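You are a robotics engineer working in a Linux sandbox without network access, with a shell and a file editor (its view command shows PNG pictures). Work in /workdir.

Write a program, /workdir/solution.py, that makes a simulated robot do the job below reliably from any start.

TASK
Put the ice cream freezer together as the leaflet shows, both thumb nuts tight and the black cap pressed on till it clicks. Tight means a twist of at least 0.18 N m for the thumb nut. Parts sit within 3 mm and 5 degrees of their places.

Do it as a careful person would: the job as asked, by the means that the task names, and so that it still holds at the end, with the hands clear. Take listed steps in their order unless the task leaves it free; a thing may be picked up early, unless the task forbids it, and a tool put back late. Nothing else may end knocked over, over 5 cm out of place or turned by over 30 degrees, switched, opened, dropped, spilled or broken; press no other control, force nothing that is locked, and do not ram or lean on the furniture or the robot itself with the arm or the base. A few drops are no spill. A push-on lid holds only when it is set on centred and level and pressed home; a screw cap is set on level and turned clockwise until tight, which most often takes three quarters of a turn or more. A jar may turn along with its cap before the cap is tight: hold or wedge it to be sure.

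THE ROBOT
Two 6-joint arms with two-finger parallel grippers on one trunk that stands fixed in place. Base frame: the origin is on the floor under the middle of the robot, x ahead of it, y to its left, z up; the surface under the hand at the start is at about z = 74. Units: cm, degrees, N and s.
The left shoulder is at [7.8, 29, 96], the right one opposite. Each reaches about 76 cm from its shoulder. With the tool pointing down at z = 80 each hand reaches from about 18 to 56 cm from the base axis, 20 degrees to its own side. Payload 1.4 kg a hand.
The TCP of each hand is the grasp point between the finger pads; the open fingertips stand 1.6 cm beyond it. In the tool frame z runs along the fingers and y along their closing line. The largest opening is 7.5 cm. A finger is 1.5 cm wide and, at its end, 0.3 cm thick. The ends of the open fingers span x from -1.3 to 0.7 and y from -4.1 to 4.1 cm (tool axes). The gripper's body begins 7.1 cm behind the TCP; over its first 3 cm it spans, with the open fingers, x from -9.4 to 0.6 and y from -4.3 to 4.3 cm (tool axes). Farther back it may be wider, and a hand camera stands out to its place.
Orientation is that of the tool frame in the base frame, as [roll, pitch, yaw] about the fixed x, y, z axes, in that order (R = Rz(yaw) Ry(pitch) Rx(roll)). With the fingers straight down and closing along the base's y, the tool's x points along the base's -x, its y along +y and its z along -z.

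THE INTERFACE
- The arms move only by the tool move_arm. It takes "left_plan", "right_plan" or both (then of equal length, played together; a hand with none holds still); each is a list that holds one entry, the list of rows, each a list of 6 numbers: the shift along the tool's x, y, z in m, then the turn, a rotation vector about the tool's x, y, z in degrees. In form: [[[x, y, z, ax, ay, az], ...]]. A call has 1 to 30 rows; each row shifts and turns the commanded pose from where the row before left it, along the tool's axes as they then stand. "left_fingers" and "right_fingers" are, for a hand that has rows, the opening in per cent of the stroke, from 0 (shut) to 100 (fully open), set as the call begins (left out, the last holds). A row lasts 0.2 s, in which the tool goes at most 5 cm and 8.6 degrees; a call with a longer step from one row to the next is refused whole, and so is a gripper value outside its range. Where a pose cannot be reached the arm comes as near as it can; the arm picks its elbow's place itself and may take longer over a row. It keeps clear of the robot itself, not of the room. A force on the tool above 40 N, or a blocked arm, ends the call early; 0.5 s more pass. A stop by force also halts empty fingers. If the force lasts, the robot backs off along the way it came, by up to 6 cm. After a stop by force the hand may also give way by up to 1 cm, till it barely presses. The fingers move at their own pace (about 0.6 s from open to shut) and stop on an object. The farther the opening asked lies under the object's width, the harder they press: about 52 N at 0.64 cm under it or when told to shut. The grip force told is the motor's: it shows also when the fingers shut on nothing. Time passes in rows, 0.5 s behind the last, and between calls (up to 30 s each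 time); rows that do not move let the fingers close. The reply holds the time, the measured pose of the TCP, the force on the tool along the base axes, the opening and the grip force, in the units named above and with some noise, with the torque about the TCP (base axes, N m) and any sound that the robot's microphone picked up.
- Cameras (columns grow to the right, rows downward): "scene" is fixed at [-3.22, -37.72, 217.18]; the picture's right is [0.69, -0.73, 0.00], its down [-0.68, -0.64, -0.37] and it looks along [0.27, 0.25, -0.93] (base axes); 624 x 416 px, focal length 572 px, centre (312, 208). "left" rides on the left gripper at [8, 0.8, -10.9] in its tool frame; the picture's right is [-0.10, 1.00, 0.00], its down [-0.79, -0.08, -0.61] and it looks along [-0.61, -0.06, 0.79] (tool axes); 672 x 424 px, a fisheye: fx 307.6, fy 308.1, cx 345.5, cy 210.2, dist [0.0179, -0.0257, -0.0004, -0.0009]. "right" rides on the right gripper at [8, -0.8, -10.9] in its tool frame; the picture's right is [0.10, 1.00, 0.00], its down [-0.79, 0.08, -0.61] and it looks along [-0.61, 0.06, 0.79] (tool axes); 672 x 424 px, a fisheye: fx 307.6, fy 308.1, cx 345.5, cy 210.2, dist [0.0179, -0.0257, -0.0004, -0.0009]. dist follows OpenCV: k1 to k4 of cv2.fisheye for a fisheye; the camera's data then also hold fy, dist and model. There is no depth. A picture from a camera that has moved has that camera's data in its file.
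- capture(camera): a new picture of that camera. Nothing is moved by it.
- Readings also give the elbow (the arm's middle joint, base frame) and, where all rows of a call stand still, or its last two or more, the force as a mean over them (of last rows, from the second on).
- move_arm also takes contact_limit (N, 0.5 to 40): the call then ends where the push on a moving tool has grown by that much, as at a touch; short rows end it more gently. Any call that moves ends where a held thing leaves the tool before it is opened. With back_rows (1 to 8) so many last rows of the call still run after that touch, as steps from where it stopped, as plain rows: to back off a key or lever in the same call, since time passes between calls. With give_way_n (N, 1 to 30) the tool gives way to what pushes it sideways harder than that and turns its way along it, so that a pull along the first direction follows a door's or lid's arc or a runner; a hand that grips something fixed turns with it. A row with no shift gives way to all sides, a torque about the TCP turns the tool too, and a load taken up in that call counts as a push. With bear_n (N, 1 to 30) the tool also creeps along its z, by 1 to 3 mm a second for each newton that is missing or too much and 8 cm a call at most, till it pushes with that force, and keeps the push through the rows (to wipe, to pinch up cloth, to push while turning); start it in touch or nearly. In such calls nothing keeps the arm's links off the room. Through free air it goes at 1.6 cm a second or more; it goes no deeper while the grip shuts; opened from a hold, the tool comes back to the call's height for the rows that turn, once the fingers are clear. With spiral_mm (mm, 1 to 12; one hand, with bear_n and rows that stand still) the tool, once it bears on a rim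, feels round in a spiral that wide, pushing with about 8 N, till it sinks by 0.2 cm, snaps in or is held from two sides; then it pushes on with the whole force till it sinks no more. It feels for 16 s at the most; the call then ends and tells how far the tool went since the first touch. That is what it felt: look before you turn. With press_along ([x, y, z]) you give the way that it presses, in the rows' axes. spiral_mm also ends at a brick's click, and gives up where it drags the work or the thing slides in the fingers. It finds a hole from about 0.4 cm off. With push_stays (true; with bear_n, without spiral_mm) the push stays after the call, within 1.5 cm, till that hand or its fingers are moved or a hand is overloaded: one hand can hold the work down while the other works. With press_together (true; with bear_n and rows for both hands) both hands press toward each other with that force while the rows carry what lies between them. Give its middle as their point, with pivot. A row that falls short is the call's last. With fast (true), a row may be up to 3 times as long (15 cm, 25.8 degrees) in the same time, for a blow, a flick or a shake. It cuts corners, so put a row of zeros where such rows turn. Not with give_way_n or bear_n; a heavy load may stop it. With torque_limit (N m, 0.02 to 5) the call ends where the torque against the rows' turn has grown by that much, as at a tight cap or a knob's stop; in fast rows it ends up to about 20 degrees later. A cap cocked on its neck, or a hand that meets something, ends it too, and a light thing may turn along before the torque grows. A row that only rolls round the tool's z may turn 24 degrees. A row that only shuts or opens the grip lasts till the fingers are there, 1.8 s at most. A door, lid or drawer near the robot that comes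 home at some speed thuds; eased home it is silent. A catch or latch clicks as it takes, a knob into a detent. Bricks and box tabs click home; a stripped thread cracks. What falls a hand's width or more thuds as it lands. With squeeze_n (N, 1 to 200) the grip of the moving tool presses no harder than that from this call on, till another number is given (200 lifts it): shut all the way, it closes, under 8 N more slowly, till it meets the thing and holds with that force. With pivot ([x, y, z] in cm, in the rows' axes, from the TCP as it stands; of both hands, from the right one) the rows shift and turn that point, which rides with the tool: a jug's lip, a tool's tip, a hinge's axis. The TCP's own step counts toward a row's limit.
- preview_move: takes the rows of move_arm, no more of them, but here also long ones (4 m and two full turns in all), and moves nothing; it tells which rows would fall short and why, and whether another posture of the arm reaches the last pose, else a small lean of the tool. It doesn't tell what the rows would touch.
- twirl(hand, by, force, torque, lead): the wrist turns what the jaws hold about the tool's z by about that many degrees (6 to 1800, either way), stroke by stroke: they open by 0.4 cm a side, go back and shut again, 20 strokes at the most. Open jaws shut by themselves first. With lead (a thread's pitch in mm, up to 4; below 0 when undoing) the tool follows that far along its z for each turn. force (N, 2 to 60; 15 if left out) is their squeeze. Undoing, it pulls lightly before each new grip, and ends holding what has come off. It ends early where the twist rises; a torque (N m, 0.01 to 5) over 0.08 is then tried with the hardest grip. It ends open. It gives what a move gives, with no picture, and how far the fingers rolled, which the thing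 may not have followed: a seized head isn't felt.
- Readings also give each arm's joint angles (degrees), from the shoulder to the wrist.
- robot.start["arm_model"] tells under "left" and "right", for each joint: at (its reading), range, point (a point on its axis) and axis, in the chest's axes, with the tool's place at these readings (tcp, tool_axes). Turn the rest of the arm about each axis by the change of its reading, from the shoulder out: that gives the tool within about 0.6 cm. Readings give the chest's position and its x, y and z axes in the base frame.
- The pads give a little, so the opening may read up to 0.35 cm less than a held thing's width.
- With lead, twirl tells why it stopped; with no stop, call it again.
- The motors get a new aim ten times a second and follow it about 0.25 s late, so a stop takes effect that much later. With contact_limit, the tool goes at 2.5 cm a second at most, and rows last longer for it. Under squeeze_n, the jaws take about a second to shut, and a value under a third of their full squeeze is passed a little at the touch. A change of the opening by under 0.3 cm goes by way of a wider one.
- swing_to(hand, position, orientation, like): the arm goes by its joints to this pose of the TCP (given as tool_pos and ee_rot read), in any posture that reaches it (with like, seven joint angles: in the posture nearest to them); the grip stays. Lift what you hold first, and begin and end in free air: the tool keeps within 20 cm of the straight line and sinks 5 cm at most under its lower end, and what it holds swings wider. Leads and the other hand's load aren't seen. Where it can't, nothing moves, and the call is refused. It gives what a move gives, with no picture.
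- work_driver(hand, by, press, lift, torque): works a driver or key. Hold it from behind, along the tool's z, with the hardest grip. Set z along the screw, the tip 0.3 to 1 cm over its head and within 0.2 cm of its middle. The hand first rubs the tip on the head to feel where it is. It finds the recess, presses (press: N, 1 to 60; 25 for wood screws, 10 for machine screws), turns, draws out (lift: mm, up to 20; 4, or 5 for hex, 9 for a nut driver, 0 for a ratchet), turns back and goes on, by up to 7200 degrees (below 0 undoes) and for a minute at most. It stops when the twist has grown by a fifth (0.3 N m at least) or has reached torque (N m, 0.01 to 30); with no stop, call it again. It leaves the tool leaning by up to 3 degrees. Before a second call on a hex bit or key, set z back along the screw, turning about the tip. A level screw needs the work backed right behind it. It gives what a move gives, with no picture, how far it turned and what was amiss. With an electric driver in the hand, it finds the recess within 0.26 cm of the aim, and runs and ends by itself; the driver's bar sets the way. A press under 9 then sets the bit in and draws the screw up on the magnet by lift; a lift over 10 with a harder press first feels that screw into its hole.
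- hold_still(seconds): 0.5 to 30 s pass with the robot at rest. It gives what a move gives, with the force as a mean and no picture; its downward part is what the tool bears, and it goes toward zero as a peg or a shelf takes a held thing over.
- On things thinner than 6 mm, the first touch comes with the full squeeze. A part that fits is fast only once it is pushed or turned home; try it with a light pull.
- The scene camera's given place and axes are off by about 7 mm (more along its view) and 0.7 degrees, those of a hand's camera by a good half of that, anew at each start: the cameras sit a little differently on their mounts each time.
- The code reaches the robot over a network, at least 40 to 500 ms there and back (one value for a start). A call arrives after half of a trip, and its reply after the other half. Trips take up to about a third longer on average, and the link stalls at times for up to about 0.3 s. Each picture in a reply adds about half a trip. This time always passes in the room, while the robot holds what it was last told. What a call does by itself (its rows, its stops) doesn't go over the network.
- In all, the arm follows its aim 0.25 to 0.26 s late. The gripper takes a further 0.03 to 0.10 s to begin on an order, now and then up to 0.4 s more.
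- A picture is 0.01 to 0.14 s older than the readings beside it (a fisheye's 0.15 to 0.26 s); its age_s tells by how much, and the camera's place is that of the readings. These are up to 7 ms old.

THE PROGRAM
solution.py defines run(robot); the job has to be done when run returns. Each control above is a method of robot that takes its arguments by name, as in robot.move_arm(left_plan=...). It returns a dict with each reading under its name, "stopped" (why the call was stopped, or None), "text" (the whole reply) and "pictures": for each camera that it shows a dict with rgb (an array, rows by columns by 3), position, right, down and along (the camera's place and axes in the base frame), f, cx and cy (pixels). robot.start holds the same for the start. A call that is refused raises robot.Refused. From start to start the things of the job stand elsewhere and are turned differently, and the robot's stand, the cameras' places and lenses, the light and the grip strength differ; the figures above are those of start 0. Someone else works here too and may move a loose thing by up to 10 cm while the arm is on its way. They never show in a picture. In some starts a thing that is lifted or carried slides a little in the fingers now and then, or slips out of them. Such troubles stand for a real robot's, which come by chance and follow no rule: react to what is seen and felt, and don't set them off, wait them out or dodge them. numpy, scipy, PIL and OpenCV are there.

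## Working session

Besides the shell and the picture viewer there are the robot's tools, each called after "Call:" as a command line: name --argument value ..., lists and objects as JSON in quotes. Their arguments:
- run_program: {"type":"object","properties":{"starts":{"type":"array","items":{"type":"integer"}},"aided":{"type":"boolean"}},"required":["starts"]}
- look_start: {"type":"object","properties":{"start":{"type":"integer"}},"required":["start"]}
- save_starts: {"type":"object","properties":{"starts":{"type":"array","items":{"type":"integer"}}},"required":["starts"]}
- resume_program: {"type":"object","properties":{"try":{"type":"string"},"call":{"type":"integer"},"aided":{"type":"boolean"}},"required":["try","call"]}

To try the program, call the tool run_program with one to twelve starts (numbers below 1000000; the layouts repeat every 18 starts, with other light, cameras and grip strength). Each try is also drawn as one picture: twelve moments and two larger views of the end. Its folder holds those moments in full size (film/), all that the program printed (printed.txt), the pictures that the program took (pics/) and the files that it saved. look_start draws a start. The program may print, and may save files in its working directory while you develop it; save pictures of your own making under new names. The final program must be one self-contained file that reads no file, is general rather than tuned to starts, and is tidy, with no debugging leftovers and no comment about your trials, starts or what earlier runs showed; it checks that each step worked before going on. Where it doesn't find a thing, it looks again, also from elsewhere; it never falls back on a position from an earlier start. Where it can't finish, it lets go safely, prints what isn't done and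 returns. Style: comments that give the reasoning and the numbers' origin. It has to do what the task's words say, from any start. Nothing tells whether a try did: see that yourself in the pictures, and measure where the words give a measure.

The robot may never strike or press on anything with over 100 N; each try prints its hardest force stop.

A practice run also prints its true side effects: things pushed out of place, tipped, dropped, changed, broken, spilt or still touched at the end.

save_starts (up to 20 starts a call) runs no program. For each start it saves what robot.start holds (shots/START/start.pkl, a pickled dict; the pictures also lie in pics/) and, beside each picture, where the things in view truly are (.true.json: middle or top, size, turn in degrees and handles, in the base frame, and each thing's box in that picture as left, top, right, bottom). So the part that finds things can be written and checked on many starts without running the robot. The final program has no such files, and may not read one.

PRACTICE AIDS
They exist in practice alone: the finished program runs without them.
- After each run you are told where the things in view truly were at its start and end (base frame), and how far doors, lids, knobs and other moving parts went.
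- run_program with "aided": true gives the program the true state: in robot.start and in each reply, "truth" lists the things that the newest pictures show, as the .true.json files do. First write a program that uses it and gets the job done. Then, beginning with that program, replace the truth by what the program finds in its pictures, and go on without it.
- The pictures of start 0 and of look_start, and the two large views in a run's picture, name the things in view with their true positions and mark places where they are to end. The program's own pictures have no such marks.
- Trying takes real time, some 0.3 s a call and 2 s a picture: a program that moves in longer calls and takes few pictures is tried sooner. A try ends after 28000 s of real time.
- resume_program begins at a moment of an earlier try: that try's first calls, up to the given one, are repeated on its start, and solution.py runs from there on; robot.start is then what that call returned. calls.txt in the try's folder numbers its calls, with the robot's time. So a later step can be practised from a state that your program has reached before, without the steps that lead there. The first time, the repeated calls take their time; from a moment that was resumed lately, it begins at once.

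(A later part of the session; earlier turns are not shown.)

```bash
cd /workdir && cat src/arm.py src/kinds.py
```

```text
class Trouble(Exception):
    """A step did not work out."""


class Arm:
    """One arm. Its readings come from the motors; the true joint angles differ from them by an
    offset, a sag under the hand's weight, play in the gears and a small wobble, and its foot sits
    a little askew. All of that is estimated."""

    def __init__(self, rig, side):
        self.rig, self.side, belief = rig, side, rig.belief
        start = rig.robot.start
        self.chain = Chain(start['arm_model'][side], np.array(start['chest position']))
        self.foot = Thing(belief, side + ' foot', None, None, pose(self.chain.base), doubt(0.7, (0.9, 0.9, 0)))
        self.slot = belief.claim(self, np.r_[1.2, 1, 1, 2.5, 2.5, 2.5, np.repeat([0.25, 0.03, WOBBLE], 6)])
        self.errors = np.r_[np.zeros(6), SAG, PLAY, np.zeros(6)]
        self.play, self.q, self.width, self.halted, self.failures = np.zeros(6), None, None, False, []
        self.hand = Thing(belief, side + ' hand', None, self)
        self.read(start)
        self.aim, self.bias, self.way = self.reading, np.zeros(6), np.zeros(6)
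        self.mount = inv(self.reading) @ View(start['pictures'][side]).pose
        self.camera = Thing(belief, side + ' camera', None, self, self.mount, doubt(0.6, 0.35))

    def read(self, reply):
        side = self.side
        self.reading = pose(reply[side + '_tool_pos'], Rotation.from_euler('xyz', reply[side + '_ee_rot'], degrees=True).as_matrix())
        self.force, self.torque = np.array(reply[side + '_contact_force']), np.array(reply[side + '_ft_torque'])
        self.grip = reply[side + '_gripper_force']
        if self.width != reply[side + '_gripper_width']:
            self.width = reply[side + '_gripper_width']
            self.fingers = Mesh(*finger_pieces(self.width), PALM)
            self.hand.mesh = Mesh(*finger_pieces(self.width), PALM, *WRIST)
        # The pose is told more finely than the joint angles, so these are worked back from it.
        told, q = np.array(reply[side + '_joint angles'])[self.chain.used], self.chain.inverse(self.reading)
        q = q if np.abs(q - told).max() < 1 else told
        travel = np.zeros(6) if self.q is None else q - self.q
        travel = np.sign(travel) * np.maximum(np.abs(travel) - 0.06, 0)  # less the readings' noise
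        self.q, self.play = q, np.clip(self.play - travel / 0.15, -1, 1)
        keep = np.r_[np.ones(18), np.exp(-np.abs(travel) / 0.7)]
        belief = self.rig.belief
        self.errors = self.errors * keep
        belief.P[self.slot] *= keep[:, None]
        belief.P[:, self.slot] *= keep
        belief.loosen(self.slot, np.r_[0.01 * np.sqrt(np.abs(travel)), np.zeros(12), WOBBLE * np.sqrt(1 - keep[18:] ** 2)])
        self.absorb(0)

    def basis(self, q):
        """The joints' errors (degrees) per unit of each unknown."""
        T, points, axes = self.chain.links(q)
        lever = np.sum(axes * np.cross(apply(T, [-3.5, 0, -9.5]) - points, -Z), axis=1)
        return np.hstack([np.eye(6), np.diag(lever / 30), np.diag(self.play), np.eye(6)])

    def absorb(self, change):
        self.errors = self.errors + change
        B = self.basis(self.q)
        self.skew = self.foot.pose() @ pose(-self.chain.base)
        T, points, axes = self.chain.links(self.q + B @ self.errors)
        self.true = self.skew @ T
        self.screws = adjoint(self.skew) @ np.radians(np.vstack([np.cross(points, axes).T, axes.T])) @ B

    def pose(self):
        return self.true

    def rates(self):
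        J = self.foot.rates()
        J[:, self.slot] = self.screws
        return J

    def pose_at(self, q):
        """Where the tool truly is at these readings."""
        return self.skew @ self.chain.forward(q + self.basis(q) @ self.errors)

    def joints_for(self, T):
        """The readings at which the tool is truly at T."""
        q = self.chain.inverse(inv(self.skew) @ T)
        if np.isnan(q).any():
            raise Trouble('a pose lies beyond the %s arm' % self.side)
        return q - self.basis(q - self.errors[:6]) @ self.errors

    def posture(self, T):
        """For one pose or many: the readings there, roughly, and how many degrees they keep from the
        nearest joint limit (below 0: out of reach)."""
        q = np.nan_to_num(self.chain.inverse(inv(self.skew) @ T), nan=-999) - self.errors[:6]
        # The elbow is straight at 14 degrees; near that the arm cannot be steered outward.
        return q, np.minimum(np.minimum(q - self.chain.low, self.chain.high - q).min(axis=-1), (q[..., 2] - 22) / 2)

    def slack(self, T):
        return self.posture(T)[1]

    def bodies(self):
        """The hand and, as stout blocks, the links: (mesh, pose)."""
        joints = apply(self.skew, self.chain.links(self.q)[1])
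        corners = block(*[(-4.3, 4.3)] * 3, 'black')[0]
        links = Mesh(*(solid(np.vstack([a + corners, b + corners]), 'black') for a, b in zip(joints, joints[1:])))
        return [(self.hand.mesh, self.pose()), (links, np.eye(4))]

    def send(self, aims, fingers=None, **options):
        """Plays these commanded poses, a row each, or more where the step is too long for one."""
        if fingers is not None:
            options[self.side + '_fingers'] = float(np.clip(100 * fingers / 7.5, 0, 100))
        poses = [self.aim]
        for T in aims:
            start, (far, angle) = poses[-1], gap(poses[-1], T)
            count = int(max(1, np.ceil(far / 4.8), np.ceil(angle / 8.4)))
            poses += [between(start, T, (i + 1) / count) for i in range(count)]
        for first in range(0, len(poses) - 1, 30):
            some = poses[first:first + 31]
            rows = [[float(v) for v in (*step[:3, 3] / 100, *rotvec(step))] for step in (inv(A) @ B for A, B in zip(some, some[1:]))]
            reply = self.rig.call('move_arm', **{self.side + '_plan': [rows]}, **options)
            self.halted = reply['stopped'] or next((key for key in reply if 'out of reach' in key), None)
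            self.aim = self.reading if self.halted else some[-1]
            if self.halted:
                break

    def follow(self, path, rest=2, free=True, push=0.0, **options):
        """Takes the joints through these readings. Friction makes each joint trail its command by
        a dead band, so the command leads by that much in the way the joint goes. What is left
        over at the end of a free move (the load, a command that a stop has shifted) is learnt.
        push: the command leads by so much more that the tool presses straight down with this force."""
        T, points, axes = self.chain.links(path[-1])
        lead = np.degrees(np.sum(axes * np.cross((T[:3, 3] - points) / 100, -Z * push), axis=1) / STIFFNESS)
        aims, last, way = [], self.q - lead, self.way.copy()
        for q in path:
            way, last = np.clip(way + (q - last) / 0.12, -1, 1), q
            aims.append(self.chain.forward(q + self.bias + DEAD_BAND * way + lead))
        self.send(aims + aims[-1:] * rest, **options)
        self.way = way
        if free and not self.halted:
            # Loads account for 2 degrees at most. More would come from a touch, and press ever harder.
            self.bias = np.clip(self.bias + 0.6 * np.clip(path[-1] - self.q, -1.5, 1.5) * np.abs(way), -2.2, 2.2)

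    def ease(self):
        """Stops pressing on anything, so that the hand does not spring away when it lets go."""
        self.way = np.zeros(6)
        self.follow([self.q], free=False)

    def jaws(self, width, squeeze=200):
        self.send([self.aim] * 2, fingers=width, squeeze_n=squeeze)

    def line(self, poses, pace):
        """The readings along straight lines through these true poses, pace cm apart at most."""
        path, last = [], self.pose()
        for T in poses:
            far, angle = gap(last, T)
            count = int(max(1, np.ceil(far / pace), np.ceil(angle / min(6, 2 * pace + 2))))
            path += [self.joints_for(between(last, T, (i + 1) / count)) for i in range(count)]
            last = T
        return path

    def glide(self, *poses, pace=3.0, **options):
        self.follow(self.line(poses, pace), **options)


DEAD_BAND = np.array([0.14, 0.8, 0.38, 0.32, 0.24, 0.24])  # degrees, from slow sweeps of each joint
STIFFNESS = np.array([80, 80, 80, 14, 10, 10])  # N m per radian, from pressing on the table
# Fitted to camera poses all over the table: degrees per 30 cm of the hand's lever, and half the play.
SAG, PLAY = np.array([0, 0.35, 0, 0.9, 1.1, 0.1]), np.array([0.14, 0.04, 0, 0, 0.06, 0.04])
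WOBBLE = 0.08  # degrees that a joint may lie off after a move, beyond what is modelled


class Rig:
    """The robot, with both arms, its cameras and what is known of them."""

    def __init__(self, robot):
        self.robot, self.belief, self.parts, self.tables, self.heard = robot, Belief(), [], {}, ''
        self.left, self.right = self.arms = [Arm(self, 'left'), Arm(self, 'right')]
        self.scene = Thing(self.belief, 'scene camera', None, None, View(robot.start['pictures']['scene']).pose, doubt((0.7, 0.7, 1.5), 0.7))

    def call(self, name, **arguments):
        try:
            reply = getattr(self.robot, name)(**arguments)
        except self.robot.Refused as refusal:
            raise Trouble('the robot refused a move: %s' % refusal)
        self.heard += str(reply.get('heard', ''))
        for arm in self.arms:
            arm.read(reply)
        return reply

    def other(self, arm):
        return self.arms[arm is self.left]

    def view(self, arm, pictures=None):
        """A picture from the arm's camera or (None) the scene's, with the robot itself masked out."""
        name = arm.side if arm else 'scene'
        view = View((pictures or self.robot.capture(camera=name)['pictures'])[name])
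        view.arm, view.camera, view.whole = arm, arm.camera if arm else self.scene, view.free
        C = inv(view.camera.pose())
        bodies = [body for other in self.arms for body in ([(arm.fingers, arm.pose())] if other is arm else other.bodies())]
        view.free = view.free * (cv2.dilate(sum(shadow(view, mesh, C @ T) for mesh, T in bodies), np.ones((7, 7), np.uint8)) == 0)
        if name not in self.tables:
            self.tables[name] = table_colour(view)
        view.table = self.tables[name]
        return view

    def kept(self, view):
        """Lets the view stay of use when the arm has moved on: the filter keeps where its camera was."""
        if view.arm:
            view.camera = Thing(self.belief, 'earlier camera', None, view.camera)
            view.camera.pass_to(None)
        return view

    def hiders(self, view, thing):
        """What may stand between the camera and the thing, as (mesh, pose in the camera)."""
        C = inv(view.camera.pose())
        middle = apply(C @ thing.pose(), thing.mesh.middle)
        found = []
        for other in self.parts:
            if other is not thing and other.seen:
                U = C @ other.pose()
                m = apply(U, other.mesh.middle)
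                along = np.clip(m @ unit(middle), 0, np.linalg.norm(middle))
                if np.linalg.norm(m - along * unit(middle)) < other.mesh.radius + thing.mesh.radius:
                    found.append((other.mesh, U))
        return found

    def sight(self, view, thing, jumps=(), need=0.55):
        """Looks for the thing where it is believed to be, and takes in what the picture shows. jumps:
        covariances of sudden moves that it may have made; one counts if it explains the picture
        clearly better. Gives the fit; its 'good' tells whether the thing was there."""
        camera = view.camera
        H = self.belief.against(thing, camera)
        T, S, others = inv(camera.pose()) @ thing.pose(), self.belief.covariance(H), self.hiders(view, thing)
        fit, leap = Fit(view, thing.mesh, T, S, others), 0
        for jump in jumps:
            if fit.support > 0.85 and fit.surprise < 3:
                break
            wide = Fit(view, thing.mesh, T, S + jump, others)
            if wide.support > fit.support + 0.06 or (fit.surprise > 4.5 and wide.support > fit.support - 0.02):
                fit, leap = wide, jump
        fit.good, fit.leapt = fit.support >= need and fit.surprise < 6, np.any(leap)
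        if fit.good:
            self.belief.P[thing.slot, thing.slot] += leap
            self.belief.settle(H, fit.motion, fit.information)
        return fit

    def calibrate(self, view):
        """The fingers' outline in the camera's own picture tells how it sits on its mount."""
        arm, free = view.arm, view.free
        view.free, view.maps = view.whole.copy(), {}
        view.free[285:] = 0  # lower down the picture shows the palm, which is modelled only roughly
        H = self.belief.against(arm.hand, arm.camera)
        fit = Fit(view, arm.fingers, inv(arm.camera.local), self.belief.covariance(H), rims_only=True)
        if fit.support > 0.5:
            self.belief.settle(H, fit.motion, fit.information)
        view.free, view.maps = free, {}
        return fit
LEANS = range(-16, 57, 8)


class Grip:
    """A way to pinch a part. point: the middle of what the pads cover, in the part's axes; overlap: how
    far they cover it. The fingers lean from the part's axis by lean, in the way of yaw, and by cant to
    the side. final: whether the part sits surely enough in this grip to be set in its place."""

    def __init__(self, point, width, overlap, yaw, lean, cant, cost, final):
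        self.point, self.width, self.final = np.array(point, float), width, final and abs(lean) <= 56
        self.cost, self.lean = cost + (cant / 5) ** 2, lean
        R = rot(heading(yaw) * cant) @ hand_down(yaw, lean)
        # A finger widens to one side, which shifts the middle of a deep overlap.
        middle = R @ [0.1 - 0.25 * overlap * np.cos(np.radians(lean)) ** 2 * (overlap > 1.5), 0, 1.6 - overlap / 2]
        # Leaning fingertips go no deeper than straight ones.
        tips = np.array([(0.655, 0, 1.6), (-0.58, 0, 1.6)]) @ R[2] - middle[2]
        back = min(0, tips.min() + overlap / 2) + max(0, tips.max() - overlap / 2)
        self.tool = pose(self.point - middle - Z * back, R)

    def moved(self, tool):
        """This grip with the tool at another pose on the part."""
        grip = copy(self)
        grip.tool, grip.point = tool, apply(tool @ inv(self.tool), self.point)
        return grip


def grips(points, width, overlap, yaws=(0,), leans=LEANS, cants=(0,), cost=0.0, final=True):
    return [Grip(point, width, overlap, yaw, lean, cant, cost, final) for point in points for yaw in yaws for lean in leans for cant in cants]


class Kind:
    """A sort of part.

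    paint: the colour that it is looked for by. turns: how many yaws of it are alike. downs: its sides,
    other than the bottom, on which it can lie. seat: its height in the pail when home. gates: what it
    meets on its way down and must be in line with, as (part, height on that, play in cm)."""

    def __init__(self, mesh, paint, turns, downs=(), grips=(), seat=0.0, gates=()):
        self.mesh, self.paint, self.turns, self.grips, self.seat, self.gates = mesh, paint, turns, grips, seat, gates
        self.alike = np.array([upright((0, 0, 0), 360 * i / turns) for i in range(turns)])
        self.rests = []
        for down in (-Z, *downs):
            axis = unit(np.cross(down, -Z)) if abs(down[2]) < 1 else Y
            self.rests.append(self.on_table(pose(R=rot(axis * np.degrees(np.arccos(-unit(down)[2]))))))

    def level(self, gate):
        """How far over its seat the part meets the gate."""
        return KINDS[gate[0]].seat + gate[1] - self.seat

    def lift(self):
        """How far over its seat the part is clear of everything."""
        return self.level(self.gates[0]) + 1.0

    def on_table(self, T):
        """The part turned as at T, touching the table, with its middle over the origin."""
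        return shifted(T, np.r_[-apply(T, self.mesh.middle)[:2], TABLE - apply(T, self.mesh.points)[:, 2].min()])

    def yaws(self, rest, step):
        """The different yaws of the part in that rest, so close that none of it moves by over step cm."""
        standing = abs(rest[2, 2]) > 0.9
        period = 360 / self.turns if standing else 360
        count = np.radians(period) * np.linalg.norm(apply(rest, self.mesh.points)[:, :2], axis=1).max() / step
        return np.linspace(0, period, 1 if standing and self.turns >= 12 else int(count) + 1, endpoint=False)


ROUND = 24
KINDS = {
    'pail': Kind(PAIL, 'green', 2, [], [
        g for a in np.arange(33.75, 150, 22.5) for g in grips([heading(a) * 7.95 + Z * 12.1], 0.9, 1.8, (a - 90, a + 90), range(-48, 49, 8), final=False)]),
    'bridge': Kind(BRIDGE, 'red', 2, [], [
        *(g for x in (-4.5, -2.8, 0, 3.4, 4.5) for g in grips([(x, 0, 0.3)], 3.04, 1.2, cants=(0, -7, 7, -14, 14), cost=abs(x) / 4)),
        *(g for x in (-4.5, 0, 4.5) for g in grips([(x, 0, 0.55)], 3.04, 0.66, cants=(0, -7, 7), cost=2 + abs(x) / 4))],
        EAR, [('dasher', 15.8, 0.12), ('pail', STUD_TOP, 0.07)]),
    # Wider than the jaws open, so it is taken by its wall. Fallen, it can be turned by a pinch on its back.
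    'canister': Kind(CANISTER, 'tin', ROUND, [X], [
        *grips([(0, -3.85, 10.2), (0, 3.85, 10.2)], 0.5, 2.0, leans=range(-56, 57, 4)),
        *(g for side in (-1, 1) for g in grips([(-1.4 * side, 0, 5.2)], 7.4, 0.4, leans=side * np.arange(58, 123, 8), cost=2, final=False))],
        FLOOR, [('pail', RIM, 0.8), ('pail', 2.4, 0.08)]),
    'lid': Kind(LID, 'tin', ROUND, [], grips([(0, 0, 1.72)], 3.2, 1.2), FLOOR + 11.2 - 0.6, [('dasher', 15.8, 0.1), ('canister', 11.2, 0.08)]),
    'dasher': Kind(DASHER, 'wood', 4, [X + Y], [
        *grips([(0, 0, 12.4)], 1.0, 2.4, (0, 15, 30, 60, 75)), *grips([(0, 0, 12.4)], 1.0, 2.4, (45,), range(-128, 129, 4))],
        FLOOR + 0.4, [('canister', 11.2, 0.1)]),
    'crank': Kind(CRANK, 'red', 1, [Y, -Y], [
        *grips([(0, 0, 0.72)], 2.2, 1.0, cants=(0, -7, 7)), *grips([(0, 0, 0.72)], 2.2, 1.0, (180,), cants=(0, -7, 7), cost=0.7),
        *grips([(5.79, 0, 3.5)], 2.15, 1.5, (0, 30, 60, 120, 150, 180, 210, 240, 300, 330), cost=1, final=False),
        *grips([(5.79, 0, 3.5)], 2.15, 1.5, (90, 270), range(-136, 137, 4), cost=1, final=False)],
        15.25, [('dasher', 15.8, 0.08)]),
    'nut': Kind(NUT, 'brass', 12, [heading(15), Z], [
        *grips([(0, 0, 0.97)], 2.7, 1.05, (15,), range(-112, 113, 4)), *grips([(0, 0, 0.8)], 2.7, 0.85, (15,), range(116, 245, 4))],
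        EAR + 0.8, [('pail', STUD_TOP, 0.06)]),
    'cap': Kind(CAP, 'black', ROUND, [X], grips([(0, 0, 0.9)], 1.9, 1.2, leans=range(-136, 137, 4)), 16.45, [('dasher', 15.8, 0.06)]),
    'rest': Kind(REST, 'wood', 2),
}
KINDS['bridge'].rests.insert(0, shifted(KINDS['bridge'].rests[0], Z * 1.2))  # on its wooden rest


class Part(Thing):
    """seen: whether its pose is known. missed: how many searches in a row have not found it. fast: whether
    it has clicked or been turned tight. home: whether its step is done."""

    def __init__(self, belief, name):
        self.kind, self.grip, self.stud, self.missed = KINDS[name], None, 0.0, 0
        self.seen = self.fast = self.home = False
        super().__init__(belief, name, self.kind.mesh)

    def middle(self):
        return apply(self.pose(), self.mesh.middle)
```

```bash
cd /workdir && cat src/find.py src/plan.py
```

```text
STANDING = doubt((2, 2, 0.02), (0.15, 0.15, 10))
FALLEN = doubt((2, 2, 0.1), (4, 4, 10))
SEATED = doubt((0.2, 0.2, 0.6), (4, 4, 10))


class Finder:
    """Finds parts on the table. The leaflet's drawings and the walls can pass for a part in one picture,
    so a part counts as found only when pictures from two different places agree on it."""

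    def __init__(self, rig):
        self.rig, self.views, self.leads, self.hunches = rig, [], {}, []

    def add(self, view):
        """Takes a view in; the parts already known tell where its camera is."""
        self.views.append(self.rig.kept(view))
        for part in self.rig.parts:
            if part.seen and part.holder is None:
                self.rig.sight(view, part)

    def find(self, part, rests, radius, seats=()):
        """Tries the likeliest places on the table within radius of where the part last was, and these
        poses on the pail."""
        rig, leads, last = self.rig, [], part.pose()
        for view in self.views:
            C, key = inv(view.camera.pose()), (view, part.name, len(rests), radius)
            if key not in self.leads:
                known = [(p.mesh, C @ p.pose()) for p in rig.parts if p.seen and p.holder is not part]
                self.leads[key] = [(score, C @ T) for score, T in sightings(view, part.kind, rests, known, last[:3, 3], radius)]
            leads += [(score, view, inv(C) @ T) for score, T in self.leads[key]]
        saved, best, done = rig.belief.saved(), (0, None), []
        for score, source, T in sorted(leads, key=lambda t: -t[0])[:12] + [(1, None, T) for T in seats]:
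            if score < 0.6 * best[0] or any(gap(T, U)[0] < 1 and abs(T[2, 2] - U[2, 2]) < 0.5 for U in done):
                continue
            if source:
                self.lay(part, source, T, rests, last)
            else:
                part.put(rig.parts[0], inv(rig.parts[0].pose()) @ T, SEATED)
            merit = self.test(part, source)
            print('     try', part.name, f'{score:.2f}', source and self.views.index(source), p6(T), '->', f'{merit:.2f}', np.array(self.marks))  # dev
            if merit > 0:
                done.append(part.pose())
            if merit > best[0]:
                best = merit, rig.belief.saved()
            rig.belief.restore(saved)
        if best[1]:
            rig.belief.restore(best[1])
            part.seen = True

    def lay(self, part, source, T, rests, last):
        """Supposes the part where the source shows it. That camera may have been put right since, so
        the part is laid back on the table."""
        rest = min(rests, key=lambda R: np.linalg.norm(R[2, :3] - T[2, :3]) + 0.1 * abs(R[2, 3] - T[2, 3]))
        eye, middle = source.camera.pose()[:3, 3], apply(T, part.mesh.middle)
        middle = eye + (middle - eye) * (apply(rest, part.mesh.middle)[2] - eye[2]) / (middle[2] - eye[2])
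        T, standing = upright([*middle[:2], 0], yaw_of(T @ inv(rest))) @ rest, abs(rest[2, 2]) > 0.9
        part.put(None, min(T @ part.kind.alike, key=lambda U: gap(U, last)[1]) if standing else T, np.zeros(6))
        part.loosen(STANDING if standing and (part.name != 'bridge' or len(rests) == 1) else FALLEN, pose(middle))

    def test(self, part, source):
        """How well the views agree with the part as supposed, or 0."""
        agree, against = [], 0
        self.marks = []  # dev
        for view in sorted(self.views[::-1], key=lambda v: v is not source):
            fit = self.rig.sight(view, part)
            self.marks.append(fit.support * (fit.share > 0.4))  # dev
            if view is source and not fit.good:
                return 0
            if fit.share > 0.4 and fit.count >= 12:
                against += not fit.good
                if fit.good and fit.support > 0.7:
                    agree.append((fit.support, view.camera.pose()[:3, 3]))
        taken = source and any(np.linalg.norm(p.middle() - part.middle()) < 0.8 * min(p.mesh.half.max(), part.mesh.half.max())
                               for p in self.rig.parts if p.seen and p.kind.grips and p.holder is None)
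        if taken or len(agree) <= against:
            return 0
        # Of a real part, over 80 per cent of the outline lies on edges; of a look-alike, under 70.
        merit = max(((a + b) / 2 for a, p in agree for b, q in agree if np.linalg.norm(p - q) > 5), default=0)
        if merit > 0.79:
            return (merit + np.mean([a for a, _ in agree])) / 2
        self.hunches.append((max(a for a, _ in agree), part, part.middle()))
        return 0
# The arms refuse to bring a hand into the plate that they stand on (front, side, top) or round their
# feet (x, y, radius). Both were mapped with preview_move.
PLATE, FEET = (17.0, 44.0, 84.5), (6.0, 30.0, 6.5)
SPOTS = np.array([(x, y, TABLE + 2.0) for x in range(28, 54, 5) for y in range(-25, 45, 5)])  # for setting a part down
DETOUR = 10.0  # the cost of setting a part down and taking it anew

Hold = namedtuple('Hold', 'cost arm grip tool')


@cache
def hand_dots(width):
    """Points on the hand at this opening, and the room that each should keep: errors of
    pose and of steering grow with the distance from the fingertips."""
    fingers = Mesh(*finger_pieces(width, tip=1.6))
    fine, coarse = fingers.dots(0.4), np.vstack([fingers.cloud, Mesh(PALM, *WRIST).dots(1.4)])
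    dots = np.vstack([fine[fine[:, 2] > -1.5], coarse[coarse[:, 2] <= -1.5]])
    return dots, np.minimum(0.2 + 0.22 * (1.6 - dots[:, 2]), 1.6)


def distances(points, obstacles, most, floor=TABLE):
    """From each point to the table, the robot's trunk or the obstacles (mesh, pose), up to most."""
    folded = np.c_[points[:, 0], np.abs(points[:, 1]), points[:, 2]]
    trunk = np.minimum((folded - PLATE).max(axis=1), np.hypot(*(folded[:, :2] - FEET[:2]).T) - FEET[2])
    least = np.minimum(np.minimum(points[:, 2] - floor, trunk), most)
    low, high = points.min(axis=0), points.max(axis=0)
    for mesh, T in obstacles:
        middle = apply(T, mesh.middle)
        if np.linalg.norm(np.clip(middle, low, high) - middle) < mesh.radius + most:
            local = (points - T[:3, 3]) @ T[:3, :3]
            near = np.all(np.abs(local - mesh.middle) < mesh.half + most, axis=1)
            if near.any():
                least[near] = np.minimum(least[near], mesh.tree.query(local[near], distance_upper_bound=most)[0])
    return least


def hand_room(T, width, obstacles):
    """The share, up to 1, that the hand at T keeps of the room that it should."""
    dots, margins = hand_dots(round(width, 1))
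    return min(1, np.min(distances(apply(T, dots), obstacles, 1.6) / margins))


@cache
def fits_round(kind, grip):
    """Whether the slightly opened hand keeps clear of the part itself."""
    return kind.mesh.tree.query(apply(grip.tool, hand_dots(round(grip.width + 1.0, 1))[0]), distance_upper_bound=1)[0].min() > 0.17


def strain(arm, T, lift, least=3):
    """A cost for working at each tool pose and up to lift cm above it; inf out of reach."""
    q, slack = arm.posture(T)
    slack = np.minimum(slack, arm.slack(shifted(T, Z * lift)) + 1)
    lean = np.degrees(np.arccos(np.clip(-T[..., 2, 2], -1, 1)))
    cost = (np.maximum(0, 12 - slack) / 6) ** 2 + ((q[..., 4] - 90) / 40) ** 2 + (q[..., 5] / 90) ** 2 + (np.maximum(0, 55 - q[..., 2]) / 20) ** 2
    for U in arm.failures:  # within some 4 cm and 20 degrees of where a step has failed, another hold is worth a try
        cost = cost + 3 * np.exp(-np.sum((T - U)[..., :3, :] ** 2 / [0.25, 0.25, 0.25, 16], axis=(-2, -1)))
    return np.where(slack > least, cost + (lean / 42) ** 2 + 0.5 * (T[..., 2, 0] > 0.05), np.inf)


def easiest(choices, lift, opening, obstacles, sure=1.0):
    """Of the choices (holds with many tool poses and a cost for each) the one that is easiest to reach
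    with room for the hand, opened by so much; or None. sure scales the margins that it must keep."""
    costs = [(cost, hold, T) for hold in choices for cost, T in zip(hold.cost + strain(hold.arm, hold.tool, lift, 3 * sure), hold.tool) if cost < np.inf]
    best = None
    for cost, hold, T in sorted(costs, key=lambda c: c[0]):
        if best and cost >= best.cost - 0.2:
            break
        free = 1
        for up in np.r_[0, np.arange(1.5, min(lift, 6), 2)]:
            free = min(free, hand_room(shifted(T, Z * up), hold.grip.width + opening, obstacles))
            if free <= 0.5 * sure:
                break
        cost += 20 * (1 - free) ** 2
        if free > 0.5 * sure and not (best and cost >= best.cost):
            best = Hold(cost, hold.arm, hold.grip, T)
    return best


def on_rest(kind, grip, rest, tilts):
    """The tool poses, with their costs, at which the grip holds the part on the table in that rest, or
    tipped about the closing line by one of the tilts so that it falls into the rest when let go."""
    dots, margins = hand_dots(round(grip.width + 2, 1))
    tools, costs = [], []
    for T in rest @ kind.alike:
        line = (T @ grip.tool)[:3, 1]
        if abs(line[2]) < 0.26:
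            ways = []
            for tilt in tilts:
                tool = kind.on_table(pose(R=rot(line * tilt)) @ T) @ grip.tool
                free = min(1, np.min((dots @ tool[2, :3] + tool[2, 3] - TABLE) / margins))
                if free > 0.55:
                    ways.append((20 * (1 - free) ** 2 + (tilt / 6) ** 2 + (line[2] / 0.13) ** 2, tool))
            for cost, tool in sorted(ways, key=lambda w: w[0])[:1]:
                tools.append(tool)
                costs.append(cost)
    return np.array(tools).reshape(-1, 4, 4), np.array(costs)


def outward(arm, point):
    return np.degrees(np.arctan2(*(point - arm.chain.base)[1::-1]))


def raised(arm, T, height, blend, load):
    """A pose that the arm reaches, up and back from T, with the lowest of the load's points (tool
    axes) at the height. blend: 0 goes straight up, 1 back along the fingers."""
    back = unit((1 - blend) * Z - blend * T[:3, 2])
    away = heading(outward(arm, T[:3, 3]))
    for extra in np.arange(0, 12):
        for inward in (1, -1):  # far out the hand must lean more and draw in, near the trunk the opposite
            U = shifted(turned(T, np.cross(away, Z) * 4 * extra * inward, T[:3, 3]), -away * extra * inward)
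            U = shifted(U, back * max(0, height - apply(U, load)[:, 2].min()) / back[2])
            if arm.slack(U) > 4 and hand_room(U, 7.5, []) > 0.9:
                return U
    return None


def joint_path(arm, start, poses):
    """Readings through these true poses, straight in the joints' angles, so within reach all along."""
    path = [start]
    for T in poses:
        first, last = path[-1], arm.joints_for(T)
        count = int(np.abs((last - first) / [4, 4, 4.5, 5, 5.5, 7]).max()) + 1
        path += [first + (last - first) * (i + 1) / count for i in range(count)]
    return path[1:]


class Planner:
    """Chooses arms, grips and ways."""

    def __init__(self, rig):
        self.rig = rig

    def named(self, name):
        return next(p for p in self.rig.parts if p.name == name)

    def held(self, arm):
        return next((p for p in self.rig.parts if p.holder is arm), None)

    def obstacles(self, *but):
        return [(p.mesh, p.pose()) for p in self.rig.parts if p.seen and p not in but and not isinstance(p.holder, Arm)]

    def seats(self, part):
        """The poses at which the part is home, and a cost for each."""
        kind, pail = part.kind, self.named('pail').pose()
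        if part.name == 'crank':  # it goes on the dasher's square; the leaflet shows it across the bridge
            yaws = wrap(yaw_of(inv(pail) @ self.named('dasher').pose()), 90) + np.arange(0, 360, 90)
            return np.array([pail @ upright(Z * kind.seat, yaw) for yaw in yaws]), np.array([3.0, 0, 3, 0])
        return pail @ pose([part.stud, 0, kind.seat]) @ kind.alike, np.zeros(kind.turns)

    def at_seat(self, part, arm, grip, sure=1.0):
        seats, costs = self.seats(part)
        tools = seats @ grip.tool
        if part.name == 'nut':  # with the wrist wound back, for a long first stroke
            costs = costs + 1.5 + np.clip(arm.posture(tools)[0][:, 5], -90, 90) / 60
        return easiest([Hold(costs + grip.cost, arm, grip, tools)], part.kind.lift(), 1, self.obstacles(part), sure) if grip.final else None

    def holds(self, part):
        return [(arm, grip) for arm in self.rig.arms for grip in part.kind.grips if fits_round(part.kind, grip)]

    def finishes(self, part):
        """All holds in which the part can be set in its place."""
        return {(arm, grip): hold for arm, grip in self.holds(part) if (hold := self.at_seat(part, arm, grip))}

    def takes(self, part, sure=1.0):
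        """All holds in which the part can be taken from where it is."""
        poses, others = part.pose() @ part.kind.alike, self.obstacles(part)
        lift = 4 if part.holder is None else max(4, part.kind.lift())
        return [hold for arm, grip in self.holds(part) if (hold := easiest([Hold(0, arm, grip, poses @ grip.tool)], lift, 2, others, sure))]

    def plan(self, part, patient):
        """The hold in which to take the part, and whether it is to go straight to its place from there."""
        finishes, takes = self.finishes(part), self.takes(part) or self.takes(part, 0.4)
        cost, best = min(((h.cost + finishes[h.arm, h.grip].cost, h) for h in takes if (h.arm, h.grip) in finishes), key=lambda c: c[0], default=(np.inf, None))
        if takes and (best is None or patient and cost > DETOUR + 4):
            put = self.relay(part, [h._replace(cost=h.cost + h.grip.cost) for h in takes], finishes)
            if put and put.cost + DETOUR < cost:
                return next(h for h in takes if (h.arm, h.grip) == (put.arm, put.grip))._replace(cost=put.cost + DETOUR), False
        if best is None:
            raise Trouble('no hand can take the %s' % part.name)
        return best._replace(cost=cost), True

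    def relay(self, part, takes, finishes):
        """Where and how to set the part down, in one of the holds given, so that the next hold does better:
        one that reaches its place or, for a fallen part, one that turns it further upright."""
        kind, others, best = part.kind, self.obstacles(part), None
        rests = [rest for rest in kind.rests if apply(rest, kind.mesh.points)[:, 2].min() < TABLE + 0.1]
        tilts = range(-12, 13, 4) if len(rests) > 1 else [0]
        for rest in rests:
            stage = round(tilt_of(rest) / 90)
            onward = [*finishes.values()] + [Hold(DETOUR * (stage + 0.5) + costs.min(), arm, grip, None) for arm, grip in self.holds(part) for lower in rests
                                 if round(tilt_of(lower) / 90) == stage - 1 and len(costs := on_rest(kind, grip, lower, tilts)[1])]
            radius = np.linalg.norm(apply(rest, kind.mesh.points)[:, :2], axis=1).max()
            room = distances(SPOTS, others, radius + 6, floor=0) - radius
            yaws = np.arange(0, 360 / kind.turns if stage != 1 else 360, 22.5)
            places = np.array([upright([*spot[:2], 0], yaw) for spot in SPOTS[room > 1.5] for yaw in yaws]).reshape(-1, 4, 4)
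            legs = [[hold._replace(cost=hold.cost + costs, tool=tools) for hold in holds for tools, costs in [on_rest(kind, hold.grip, rest, ways)] if len(tools)]
                    for holds, ways in ((takes, tilts), (onward, [0]))]
            if not legs[0] or not len(places):
                continue
            # Where no next hold is in sight, setting the part down is still better than holding on.
            bounds = [np.min([np.full(len(places), most), *((h.cost + strain(h.arm, places[:, None] @ h.tool, 4)).min(axis=1) for h in leg)], axis=0)
                      for leg, most in zip(legs, (np.inf, 10 * DETOUR))]
            crowding = np.repeat(6 - room[room > 1.5], len(yaws)) / 2
            for i in np.argsort(sum(bounds) + crowding)[:40]:
                if sum(bounds)[i] + crowding[i] >= (best.cost - 0.5 if best else np.inf):
                    break
                put, take = (easiest([h._replace(tool=places[i] @ h.tool) for h in leg], 4, 2, others) for leg in legs)
                if put:
                    put = put._replace(cost=put.cost + (take.cost if take else 10 * DETOUR) + crowding[i])
                    best = put if not best or put.cost < best.cost else best
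        return best

    def way_for(self, part, far):
        """A slide of the pail by so far that lets a hand get at the part, and the hold for it; or None.
        It goes sideways or toward the robot, as the leaflet stands behind."""
        pail, best = self.named('pail'), (np.inf, None)
        here, holds = pail.local, self.takes(pail)
        loose = self.obstacles(pail, *(p for p in self.rig.parts if p.holder))
        for by in (heading(way) * far for way in range(90, 271, 30)):
            clear = all(distances(apply(shifted(here, by * t), pail.mesh.cloud), loose, 2, floor=0).min() > 1.5 for t in (0.3, 0.65, 1))
            if clear and (here[:3, 3] + by)[0] > 35:  # nearer than that the arms are cramped over it
                pail.local = shifted(here, by)
                cost = min((hold.cost for hold in self.takes(part)), default=np.inf)
                for hold in holds if cost < np.inf else ():
                    T = shifted(hold.tool, by)
                    # Pulled or pushed in line with its middle, the pail does not turn.
                    total = cost + hold.cost + strain(hold.arm, T, 4) + 2 * abs(unit(by) @ np.cross(Z, hold.tool[:3, 1]))
                    if total < best[0] and hand_room(T, 3, loose) > 0.7:
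                        best = total, (by, hold)
                pail.local = here
        return best[1]

    def load(self, arm):
        """Points (tool axes) of the hand and of what it holds."""
        part = self.held(arm)
        if part is None:
            return np.vstack([hand_dots(7.5)[0][::3], hand_dots(3.0)[0][::3]])
        return np.vstack([hand_dots(round(arm.width, 1))[0][::2], apply(part.local, part.mesh.cloud)])

    def top(self):
        """A height that clears everything, found or not: the pail and the dasher are 16 cm tall."""
        return max([TABLE + 16] + [apply(T, mesh.points)[:, 2].max() for mesh, T in self.obstacles()]) + 2.5

    def route(self, arm, goal):
        """Readings of a way to the goal that passes over everything: (up and across, down). A hand that
        cannot go up, as from under one of the pail's ears, first steps aside."""
        dots, obstacles, start = self.load(arm), self.obstacles(), arm.pose()

        def room(T):
            return distances(apply(T, dots), obstacles, 2.0).min()

        ends, best = [(room(T), T) for T in (start, goal)], (-np.inf, None)
        sides = [T for way in range(0, 360, 45) if arm.slack(T := shifted(start, 3 * heading(way) + Z)) > 0]
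        for steps in ([], sorted(sides, key=room)[-1:]):
            for height, first, last in [(self.top() + up, a, b) for up in (0, 4) for a, b in ((0.3, 0.8), (0, 0.3), (0, 0), (0.6, 0), (0.8, 1), (1, 0.4))]:
                vias = [*steps, raised(arm, [start, *steps][-1], height, first, dots), raised(arm, goal, height, last, dots)]
                if any(T is None for T in vias):
                    continue
                across = joint_path(arm, arm.q, vias)
                down = joint_path(arm, across[-1], [goal])
                # The room asked for grows from what there is at either end to 1.8 cm.
                spare = min(room(T) - min(1.8, *(end + 0.15 * gap(T, U)[0] - 0.3 for end, U in ends)) for T in map(arm.pose_at, across + down))
                best = max(best, (spare, (across, down)), key=lambda b: b[0])
                if spare >= 0:
                    break
            if best[0] > -1.2:
                if best[0] < 0: print('   route short by', best[0])  # dev
                return best[1]
        raise Trouble('no clear way for the %s hand' % arm.side)

    def lookout(self, point, eyes=()):
        """An arm and a pose over everything from which its camera sees the point, away from these places."""
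        best, obstacles = (np.inf, None, None), self.obstacles()
        for arm in (arm for arm in self.rig.arms if not self.held(arm)):
            for yaw, lean, far in [(a, b, c) for a in range(-90, 91, 30) for b in (-10, 10, 30, 45) for c in (26, 33, 40, 48)]:
                R = hand_down(outward(arm, point) + yaw, lean)
                ray = R @ unit(np.array([-0.3, 0, 1]))  # the fingers leave the picture's upper part free
                eye = point - ray * far
                T = pose(eye - R @ arm.camera.local[:3, 3], R)
                cost = far / 8 + float(strain(arm, T, 0, 6)) + 3 * (lean > 30) + 8 * any(np.linalg.norm(eye - e) < 9 for e in eyes)
                if cost < best[0]:
                    dots = apply(T, hand_dots(7.5)[0])
                    # The leaflet stands behind the parts and is taller than they are.
                    if dots[:, 2].min() > self.top() and dots[:, 0].max() < 64 and hand_room(T, 7.5, []) == 1:
                        cost += 20 * (first_hit(ray[None], [(mesh, shifted(U, -eye)) for mesh, U in obstacles])[0] < far - 5)
                        best = min(best, (cost, arm, T), key=lambda b: b[0])
        return best[1:]
```

```bash
cd /workdir && sed -n 1,300p src/job.py
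```

```text
ORDER = ('canister', 'dasher', 'lid', 'bridge', 'nut', 'nut', 'crank', 'cap')
STATIONS = [(35, 32), (38, -14), (58, 36), (60, -14), (64, 12), (28, 8), (45, 58), (45, -40)]  # points that cover the table
PITCH = 0.1  # cm that a nut sinks in a turn
HOVER = 0.45  # cm over a gate: twice what the hand may be off in height
LIGHT = 12  # N: a grip that turns a free nut, but slips before it can strain the thread


class Job(Planner):
    def __init__(self, robot):
        super().__init__(Rig(robot))
        belief = self.rig.belief
        self.pail, self.steps, self.rest = Part(belief, 'pail'), [Part(belief, name) for name in ORDER], Part(belief, 'rest')
        self.rig.parts, self.tried = [self.pail, *self.steps, self.rest], None

    # Looking

    def begin(self):
        rig, pictures = self.rig, self.rig.robot.start['pictures']
        finder = Finder(rig)
        for arm in rig.arms:
            rig.calibrate(rig.view(arm, pictures))
        for arm in (None, *rig.arms):
            finder.add(rig.view(arm, pictures))
        for arm in rig.arms:
            self.park(arm)
        # Large parts first: they tell where the cameras are, and account for what they hide.
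        self.survey(sorted([self.pail, *self.steps], key=lambda p: -p.mesh.radius), finder)
        if self.named('bridge').seen:
            self.rest.put(self.named('bridge'), pose(-Z * 1.2), doubt((0.2, 0.2, 0.02), (0.1, 0.1, 1)))
            self.rest.pass_to(None)
            self.rest.seen = True

    def survey(self, parts, finder=None):
        """Looks for those of the parts that are not known, from more and more places."""
        rig, fresh, finder = self.rig, finder is not None, finder or Finder(self.rig)
        stations = [] if fresh else [np.r_[p.middle()[:2], TABLE + 2] for p in parts if not p.seen for _ in range(2)][:4]
        near, asked = len(stations), []
        stations += [np.array([x, y, TABLE + 2]) for x, y in STATIONS]
        arms = [None] if fresh else [None, *rig.arms]
        for turn in range(len(stations) + 6):
            for arm in arms:
                finder.add(rig.view(arm))
            for part in parts:
                if not part.seen:
                    finder.find(part, part.kind.rests[:1 if fresh and turn < 6 else None], 24 if turn <= near and not fresh else np.inf,
                                [] if fresh else self.landings(part))
            print('  survey', turn, 'missing', [p.name for p in parts if not p.seen])  # dev
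            for view in finder.views[-len(arms):]: note(rig, view, {})  # dev
            if all(part.seen for part in parts):
                return
            hunches = [(score, point) for score, part, point in finder.hunches if not part.seen and all(np.linalg.norm(point - p) > 4 for p in asked)]
            if hunches and len(asked) < 6:
                asked.append(max(hunches, key=lambda h: h[0])[1])
                stations.insert(0, asked[-1])
            if not stations:
                return
            arm, T = self.lookout(stations.pop(0), [view.camera.pose()[:3, 3] for view in finder.views])
            arms = [None, arm] if arm else []
            if arm:
                self.travel(arm, T, fingers=7.5)

    def landings(self, part):
        """Where a part that was lost over its place may have come down: on that, or caught just above."""
        if not (self.pail.seen and part.kind.gates and self.misfit(part)[0] < 3):
            return []
        seat = min(self.seats(part)[0], key=lambda T: gap(T, part.pose())[1])
        return [shifted(seat, Z * above) for above in (0.3, 1.4)]

    def look(self, arm, *parts):
        """Takes a picture and takes in the pail, the bridge on it and these parts. Tells whether the last of them was seen.
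        A loose part that should be in plain view and is not has been moved, and counts as lost."""
        view = self.rig.view(arm)
        landmarks = [self.pail] + [p for p in self.steps if p.home and p.name == 'bridge']
        fits = {part: self.rig.sight(view, part, self.jumps(part)) for part in dict.fromkeys((*landmarks, *parts)) if part.seen}
        note(self.rig, view, fits)  # dev
        for part, fit in fits.items():
            if part.holder is None and not fit.good and fit.support < 0.5 and fit.share > 0.45 and fit.count > 20:
                part.seen = False
        if not self.pail.seen:
            raise Trouble('the pail is not where it was')
        return bool(parts) and parts[-1].seen and fits[parts[-1]].good

    def jumps(self, part):
        """Covariances of the sudden moves that a part may make. Between the pads it slides and swings
        in their plane; standing, it is pushed over the table; on the pail it shifts or drops within its play."""
        if isinstance(part.holder, Arm):
            axes, sizes = pose(part.grip.point, part.local[:3, :3].T), [doubt((k, 0.1 * k, k), (3 * k, 10 * k, 5 * k)) for k in (0.15, 0.6)]
        elif part.home:
            axes, sizes = np.eye(4), [] if self.named('bridge').home else [doubt((0.1, 0.1, 0.02), (0.7, 0.7, 5))]
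        elif part.holder:
            axes, sizes = np.eye(4), [doubt((0.1, 0.1, k), (4 * k, 4 * k, 8)) for k in (0.3, 0.8)]
        else:
            axes, sizes = pose(part.mesh.middle, part.local[:3, :3].T), [doubt((0.3, 0.3, 0.02), (0.3, 0.3, 3))]
        return [adjoint(axes) * size @ (adjoint(axes) * size).T for size in sizes]

    def misfit(self, part):
        """How far the part lies beside its place and above it (cm), and by how much it is tilted."""
        T = inv(self.pail.pose()) @ part.pose()
        return np.hypot(T[0, 3] - part.stud, T[1, 3]), T[2, 3] - part.kind.seat, tilt_of(T)

    # Moving

    def check(self, arm):
        """Makes sure that the last move went through, and that what was held still is."""
        part, halted = self.held(arm), arm.halted
        if halted:
            arm.send([arm.aim] * 3)
        if part and arm.width < max(0.12, part.grip.width - 0.8):
            part.pass_to(None)
            part.seen = False
            raise Trouble('the %s left the fingers' % part.name)
        if halted:
            raise Trouble('the %s arm was stopped: %s' % (arm.side, halted))

    def travel(self, arm, goal, **options):
        self.park(self.rig.other(arm))
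        arm.follow(sum(self.route(arm, goal), []), **options)
        self.check(arm)

    def park(self, arm):
        """Swings the arm out to its side, clear of the other's work and of the scene camera's view."""
        goal = arm.chain.forward(np.array([48 * np.sign(arm.chain.base[1]) * arm.chain.axes[0, 2], 0, 85, 80, 90, 0]))
        if gap(arm.pose(), goal)[0] > 6:
            arm.follow(sum(self.route(arm, goal), []))
            self.check(arm)

    def steer(self, arm, T, tolerance):
        for _ in range(3):
            if gap(arm.pose(), T)[0] > tolerance:
                arm.glide(T, pace=1.2)
                self.check(arm)

    def shift(self, arm, by):
        """Moves the hand straight by so much, or as far as the arm goes."""
        shares = [share for share in np.linspace(1, 0.1, 10) if arm.slack(shifted(arm.pose(), by * share)) > 0]
        if shares:
            arm.glide(shifted(arm.pose(), by * shares[0]), pace=1.2, free=False)
            self.check(arm)

    def grasp(self, part, hold):
        arm, grip, self.tried = hold.arm, hold.grip.moved(inv(part.pose()) @ hold.tool), hold
        print('PICK', part.name, arm.side, f'cost {hold.cost:.1f} lean {180 - tilt_of(hold.tool):.0f}', hold.tool[:3, 3])  # dev

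        def before(far):
            return part.pose() @ grip.tool @ pose(-Z * far)

        # The hand waits with its fingertips over the part's top, for the part may have been moved.
        top = apply(part.pose(), part.mesh.points)[:, 2].max()
        far = np.clip((top + 1.5 - hold.tool[2, 3]) / max(0.5, -hold.tool[2, 2]) + 1.6, 3, 9)
        while far > 1 and (arm.slack(before(far)) < 2 or hand_room(before(far), grip.width + 3, self.obstacles(part)) < 0.6):
            far -= 0.5
        self.park(self.rig.other(arm))
        arm.follow(self.route(arm, before(far))[0], fingers=min(7.5, grip.width + 3))
        self.check(arm)
        loose = [p for p in self.steps if p.seen and p.holder is None]
        self.look(arm, *loose)
        if not all(p.seen for p in loose):
            raise Trouble('the %s is not where it was' % next(p.name for p in loose if not p.seen))
        self.travel(arm, before(far))
        if not self.look(arm, part):
            part.seen = False
            raise Trouble('the %s is not where it was' % part.name)
        arm.glide(before(1.0), pace=1.2, fingers=grip.width + 2)
        self.check(arm)
        self.look(arm, part)
        if not part.seen:
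            raise Trouble('the %s is not where it was' % part.name)
        self.steer(arm, before(0), 0.13)
        show(arm, 'at grip', before(0))  # dev
        arm.jaws(0)
        part.pass_to(arm)
        part.grip = grip
        # The closing jaws centre the part between them.
        part.loosen(doubt((0.1, 0.3, 0.06), (1.5, 1.5, 3)), pose(apply(part.pose(), grip.point), arm.pose()[:3, :3]))
        part.local = shifted(part.local, -Y * apply(part.local, grip.point)[1])
        self.check(arm)

    def pick(self, part, hold):
        arm, seated = hold.arm, part.holder is not None
        self.grasp(part, hold)
        was = part.local  # dev
        self.shift(arm, Z * (max(0.5, part.kind.lift() - self.misfit(part)[1]) if seated else 2.5))
        self.look(arm, part)
        show(arm, 'lifted'); print('   in hand moved', p6(inv(was) @ part.local))  # dev

    def release(self, part, arm, holder):
        """Lets go of the part and draws the hand back. Tells whether the part is then seen."""
        arm.ease()
        part.pass_to(holder)
        part.loosen(doubt((0.08, 0.08, 0.15), 1))
        arm.jaws(part.grip.width + 1.2)
        self.shift(arm, unit(0.5 * Z - arm.pose()[:3, 2]) * 3.5)
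        return self.look(arm, part)

    def set_down(self, part):
        """Sets the held part down on a free spot of the table."""
        arm = part.holder
        put = self.relay(part, [Hold(0, arm, part.grip.moved(inv(part.local)), None)], self.finishes(part))
        if put is None:
            raise Trouble('there is no room to set the %s down' % part.name)
        goal = put.tool @ part.local
        print('SET DOWN', part.name, p6(goal), f'cost {put.cost:.1f} lean {180 - tilt_of(put.tool):.0f}')  # dev
        self.travel(arm, shifted(put.tool, Z * 2.5))
        self.look(arm, *[p for p in self.steps if p.seen and p.holder is None], part)
        arm.glide(shifted(goal, Z * 0.8) @ inv(part.local), shifted(goal, -Z * 0.3) @ inv(part.local), pace=0.5, free=False)
        self.check(arm)
        self.leave(part)

    def leave(self, part):
        """Lets go of a part that touches the table, where it falls into the nearest of its rests."""
        arm, kind = part.holder, part.kind
        arm.ease()
        middle, T = part.middle(), part.pose()
        rest = min((R @ S for R in kind.rests for S in kind.alike), key=lambda R: np.linalg.norm(R[2, :3] - T[2, :3]) + 0.1 * abs(R[2, 3] - T[2, 3]))
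        arm.jaws(part.grip.width + 2)
        part.put(None, upright([*middle[:2], 0], yaw_of(T @ inv(rest))) @ rest, np.zeros(6))
        part.loosen(doubt((0.4, 0.4, 0.03), (0.2, 0.2, 5) if rest[2, 2] > 0.9 else 4), pose(middle))
        self.shift(arm, -arm.pose()[:3, 2] * 4.5)
        part.seen = self.look(arm, part)

    def make_way(self, part):
        """Slides the pail aside where the part lies close behind it, no farther than need be."""
        for far in () if self.takes(part) else (4,) if self.takes(part, 0.4) else (4, 8, 12):
            if way := self.way_for(part, far):
                by, hold = way
                print('MAKE WAY', by)  # dev
                self.grasp(self.pail, hold)
                aim = goal = shifted(hold.arm.pose(), by)
                for _ in range(4):  # the soft arm stays behind by the pail's friction, so it is led on
                    hold.arm.glide(shifted(aim, Z * 0.3), pace=0.6, free=False)
                    self.check(hold.arm)
                    lag = (goal - hold.arm.pose())[:3, 3] * [1, 1, 0]
                    show(hold.arm, 'slid', goal); truth(self.rig, 'pail')  # dev
                    aim = shifted(aim, lag)
                    if lag @ unit(by) < 0.6:
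                        break
                return self.leave(self.pail)

    # Fitting

    def over(self, part, home, gate, up):
        """The part's pose, level and turned as at home (pail's axes), in line with the gate and up cm over it."""
        guide = self.named(gate[0])
        point = apply(guide.pose(), [*home[:2, 3], gate[1]] if guide is self.pail else Z * gate[1])
        return pose(point + Z * up, (self.pail.pose() @ home)[:3, :3])

    def align(self, part, home, gate, aside):
        """Brings the part in line with the gate, just over it."""
        arm, play = part.holder, gate[2]
        for attempt in range(5):
            self.look(arm, self.named(gate[0]), part)
            T = shifted(self.over(part, home, gate, HOVER), aside)
            off = part.pose()[:3, 3] - T[:3, 3]
            print('   gate', *gate[:2], 'off', off, rotvec(part.pose() @ inv(T)), 'F', arm.force)  # dev
            if np.hypot(*off[:2]) < play + 0.02 * attempt and off[2] < max(0.4, 3 * play) or attempt == 4:
                break
            if off[2] < -HOVER - 0.2:  # it may be beside the gate
                self.shift(arm, -Z * off[2])
            arm.glide(T @ inv(part.local), pace=1.2)
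            self.check(arm)

    def descend(self, arm, T):
        """Goes down to T in short steps, and no farther once the hand stays behind. The arm is soft: a
        centimetre of command beyond a touch presses with some 5 N, and slides the hand outward."""
        drop = arm.pose()[2, 3] - T[2, 3]
        for up in np.linspace(drop, 0, int(max(0, drop) / 0.6) + 2)[1:]:
            arm.glide(shifted(T, Z * up), free=False)
            self.check(arm)
            if arm.pose()[2, 3] - T[2, 3] - up > 0.6:
                break

    def wiggle(self, part, T, reach):
        """Lets the part sink slowly past T, where it was caught, while it goes to and fro in all directions:
        only in the first light touch does it slide freely. The crank is also rocked, to find the square."""
        arm, rock = part.holder, Z * 5 * (part.name == 'crank')
        poses = [shifted(T, heading(300 * t) * reach * np.sin(12 * np.pi * t) + Z * (0.3 - 0.9 * t)) for t in np.arange(1, 61) / 60]
        arm.glide(*(turned(U, rock * np.sin(np.radians(24 * i)), U[:3, 3]) @ inv(part.local) for i, U in enumerate(poses)), free=False)
        self.check(arm)

    def sink(self, part, home, gate, aside, depth, within):
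        """Lets the part down through the gate, aiming at that depth over its seat. Tells whether it got
        within so much of the seat. Where it is caught it is wiggled, for as long as that takes it deeper."""
        arm, kind, caught = part.holder, part.kind, np.inf

        def at(height):
            return shifted(self.over(part, home, gate, height - kind.level(gate)), aside)

        def lies():
            self.look(arm, part)
            print('   sunk', np.array(self.misfit(part)), 'F', arm.force); truth(self.rig, part.name)  # dev
            return self.misfit(part)[:2]

        for _ in range(3):
            self.descend(arm, at(depth) @ inv(part.local))
            beside, height = lies()
            if height < within or height > caught - 0.2 or beside > 1.0 + gate[2]:
                break
            caught = height
            self.wiggle(part, at(caught), 0.4 if caught > kind.level(kind.gates[0]) - 0.3 else 0.6)
            beside, height = lies()
```

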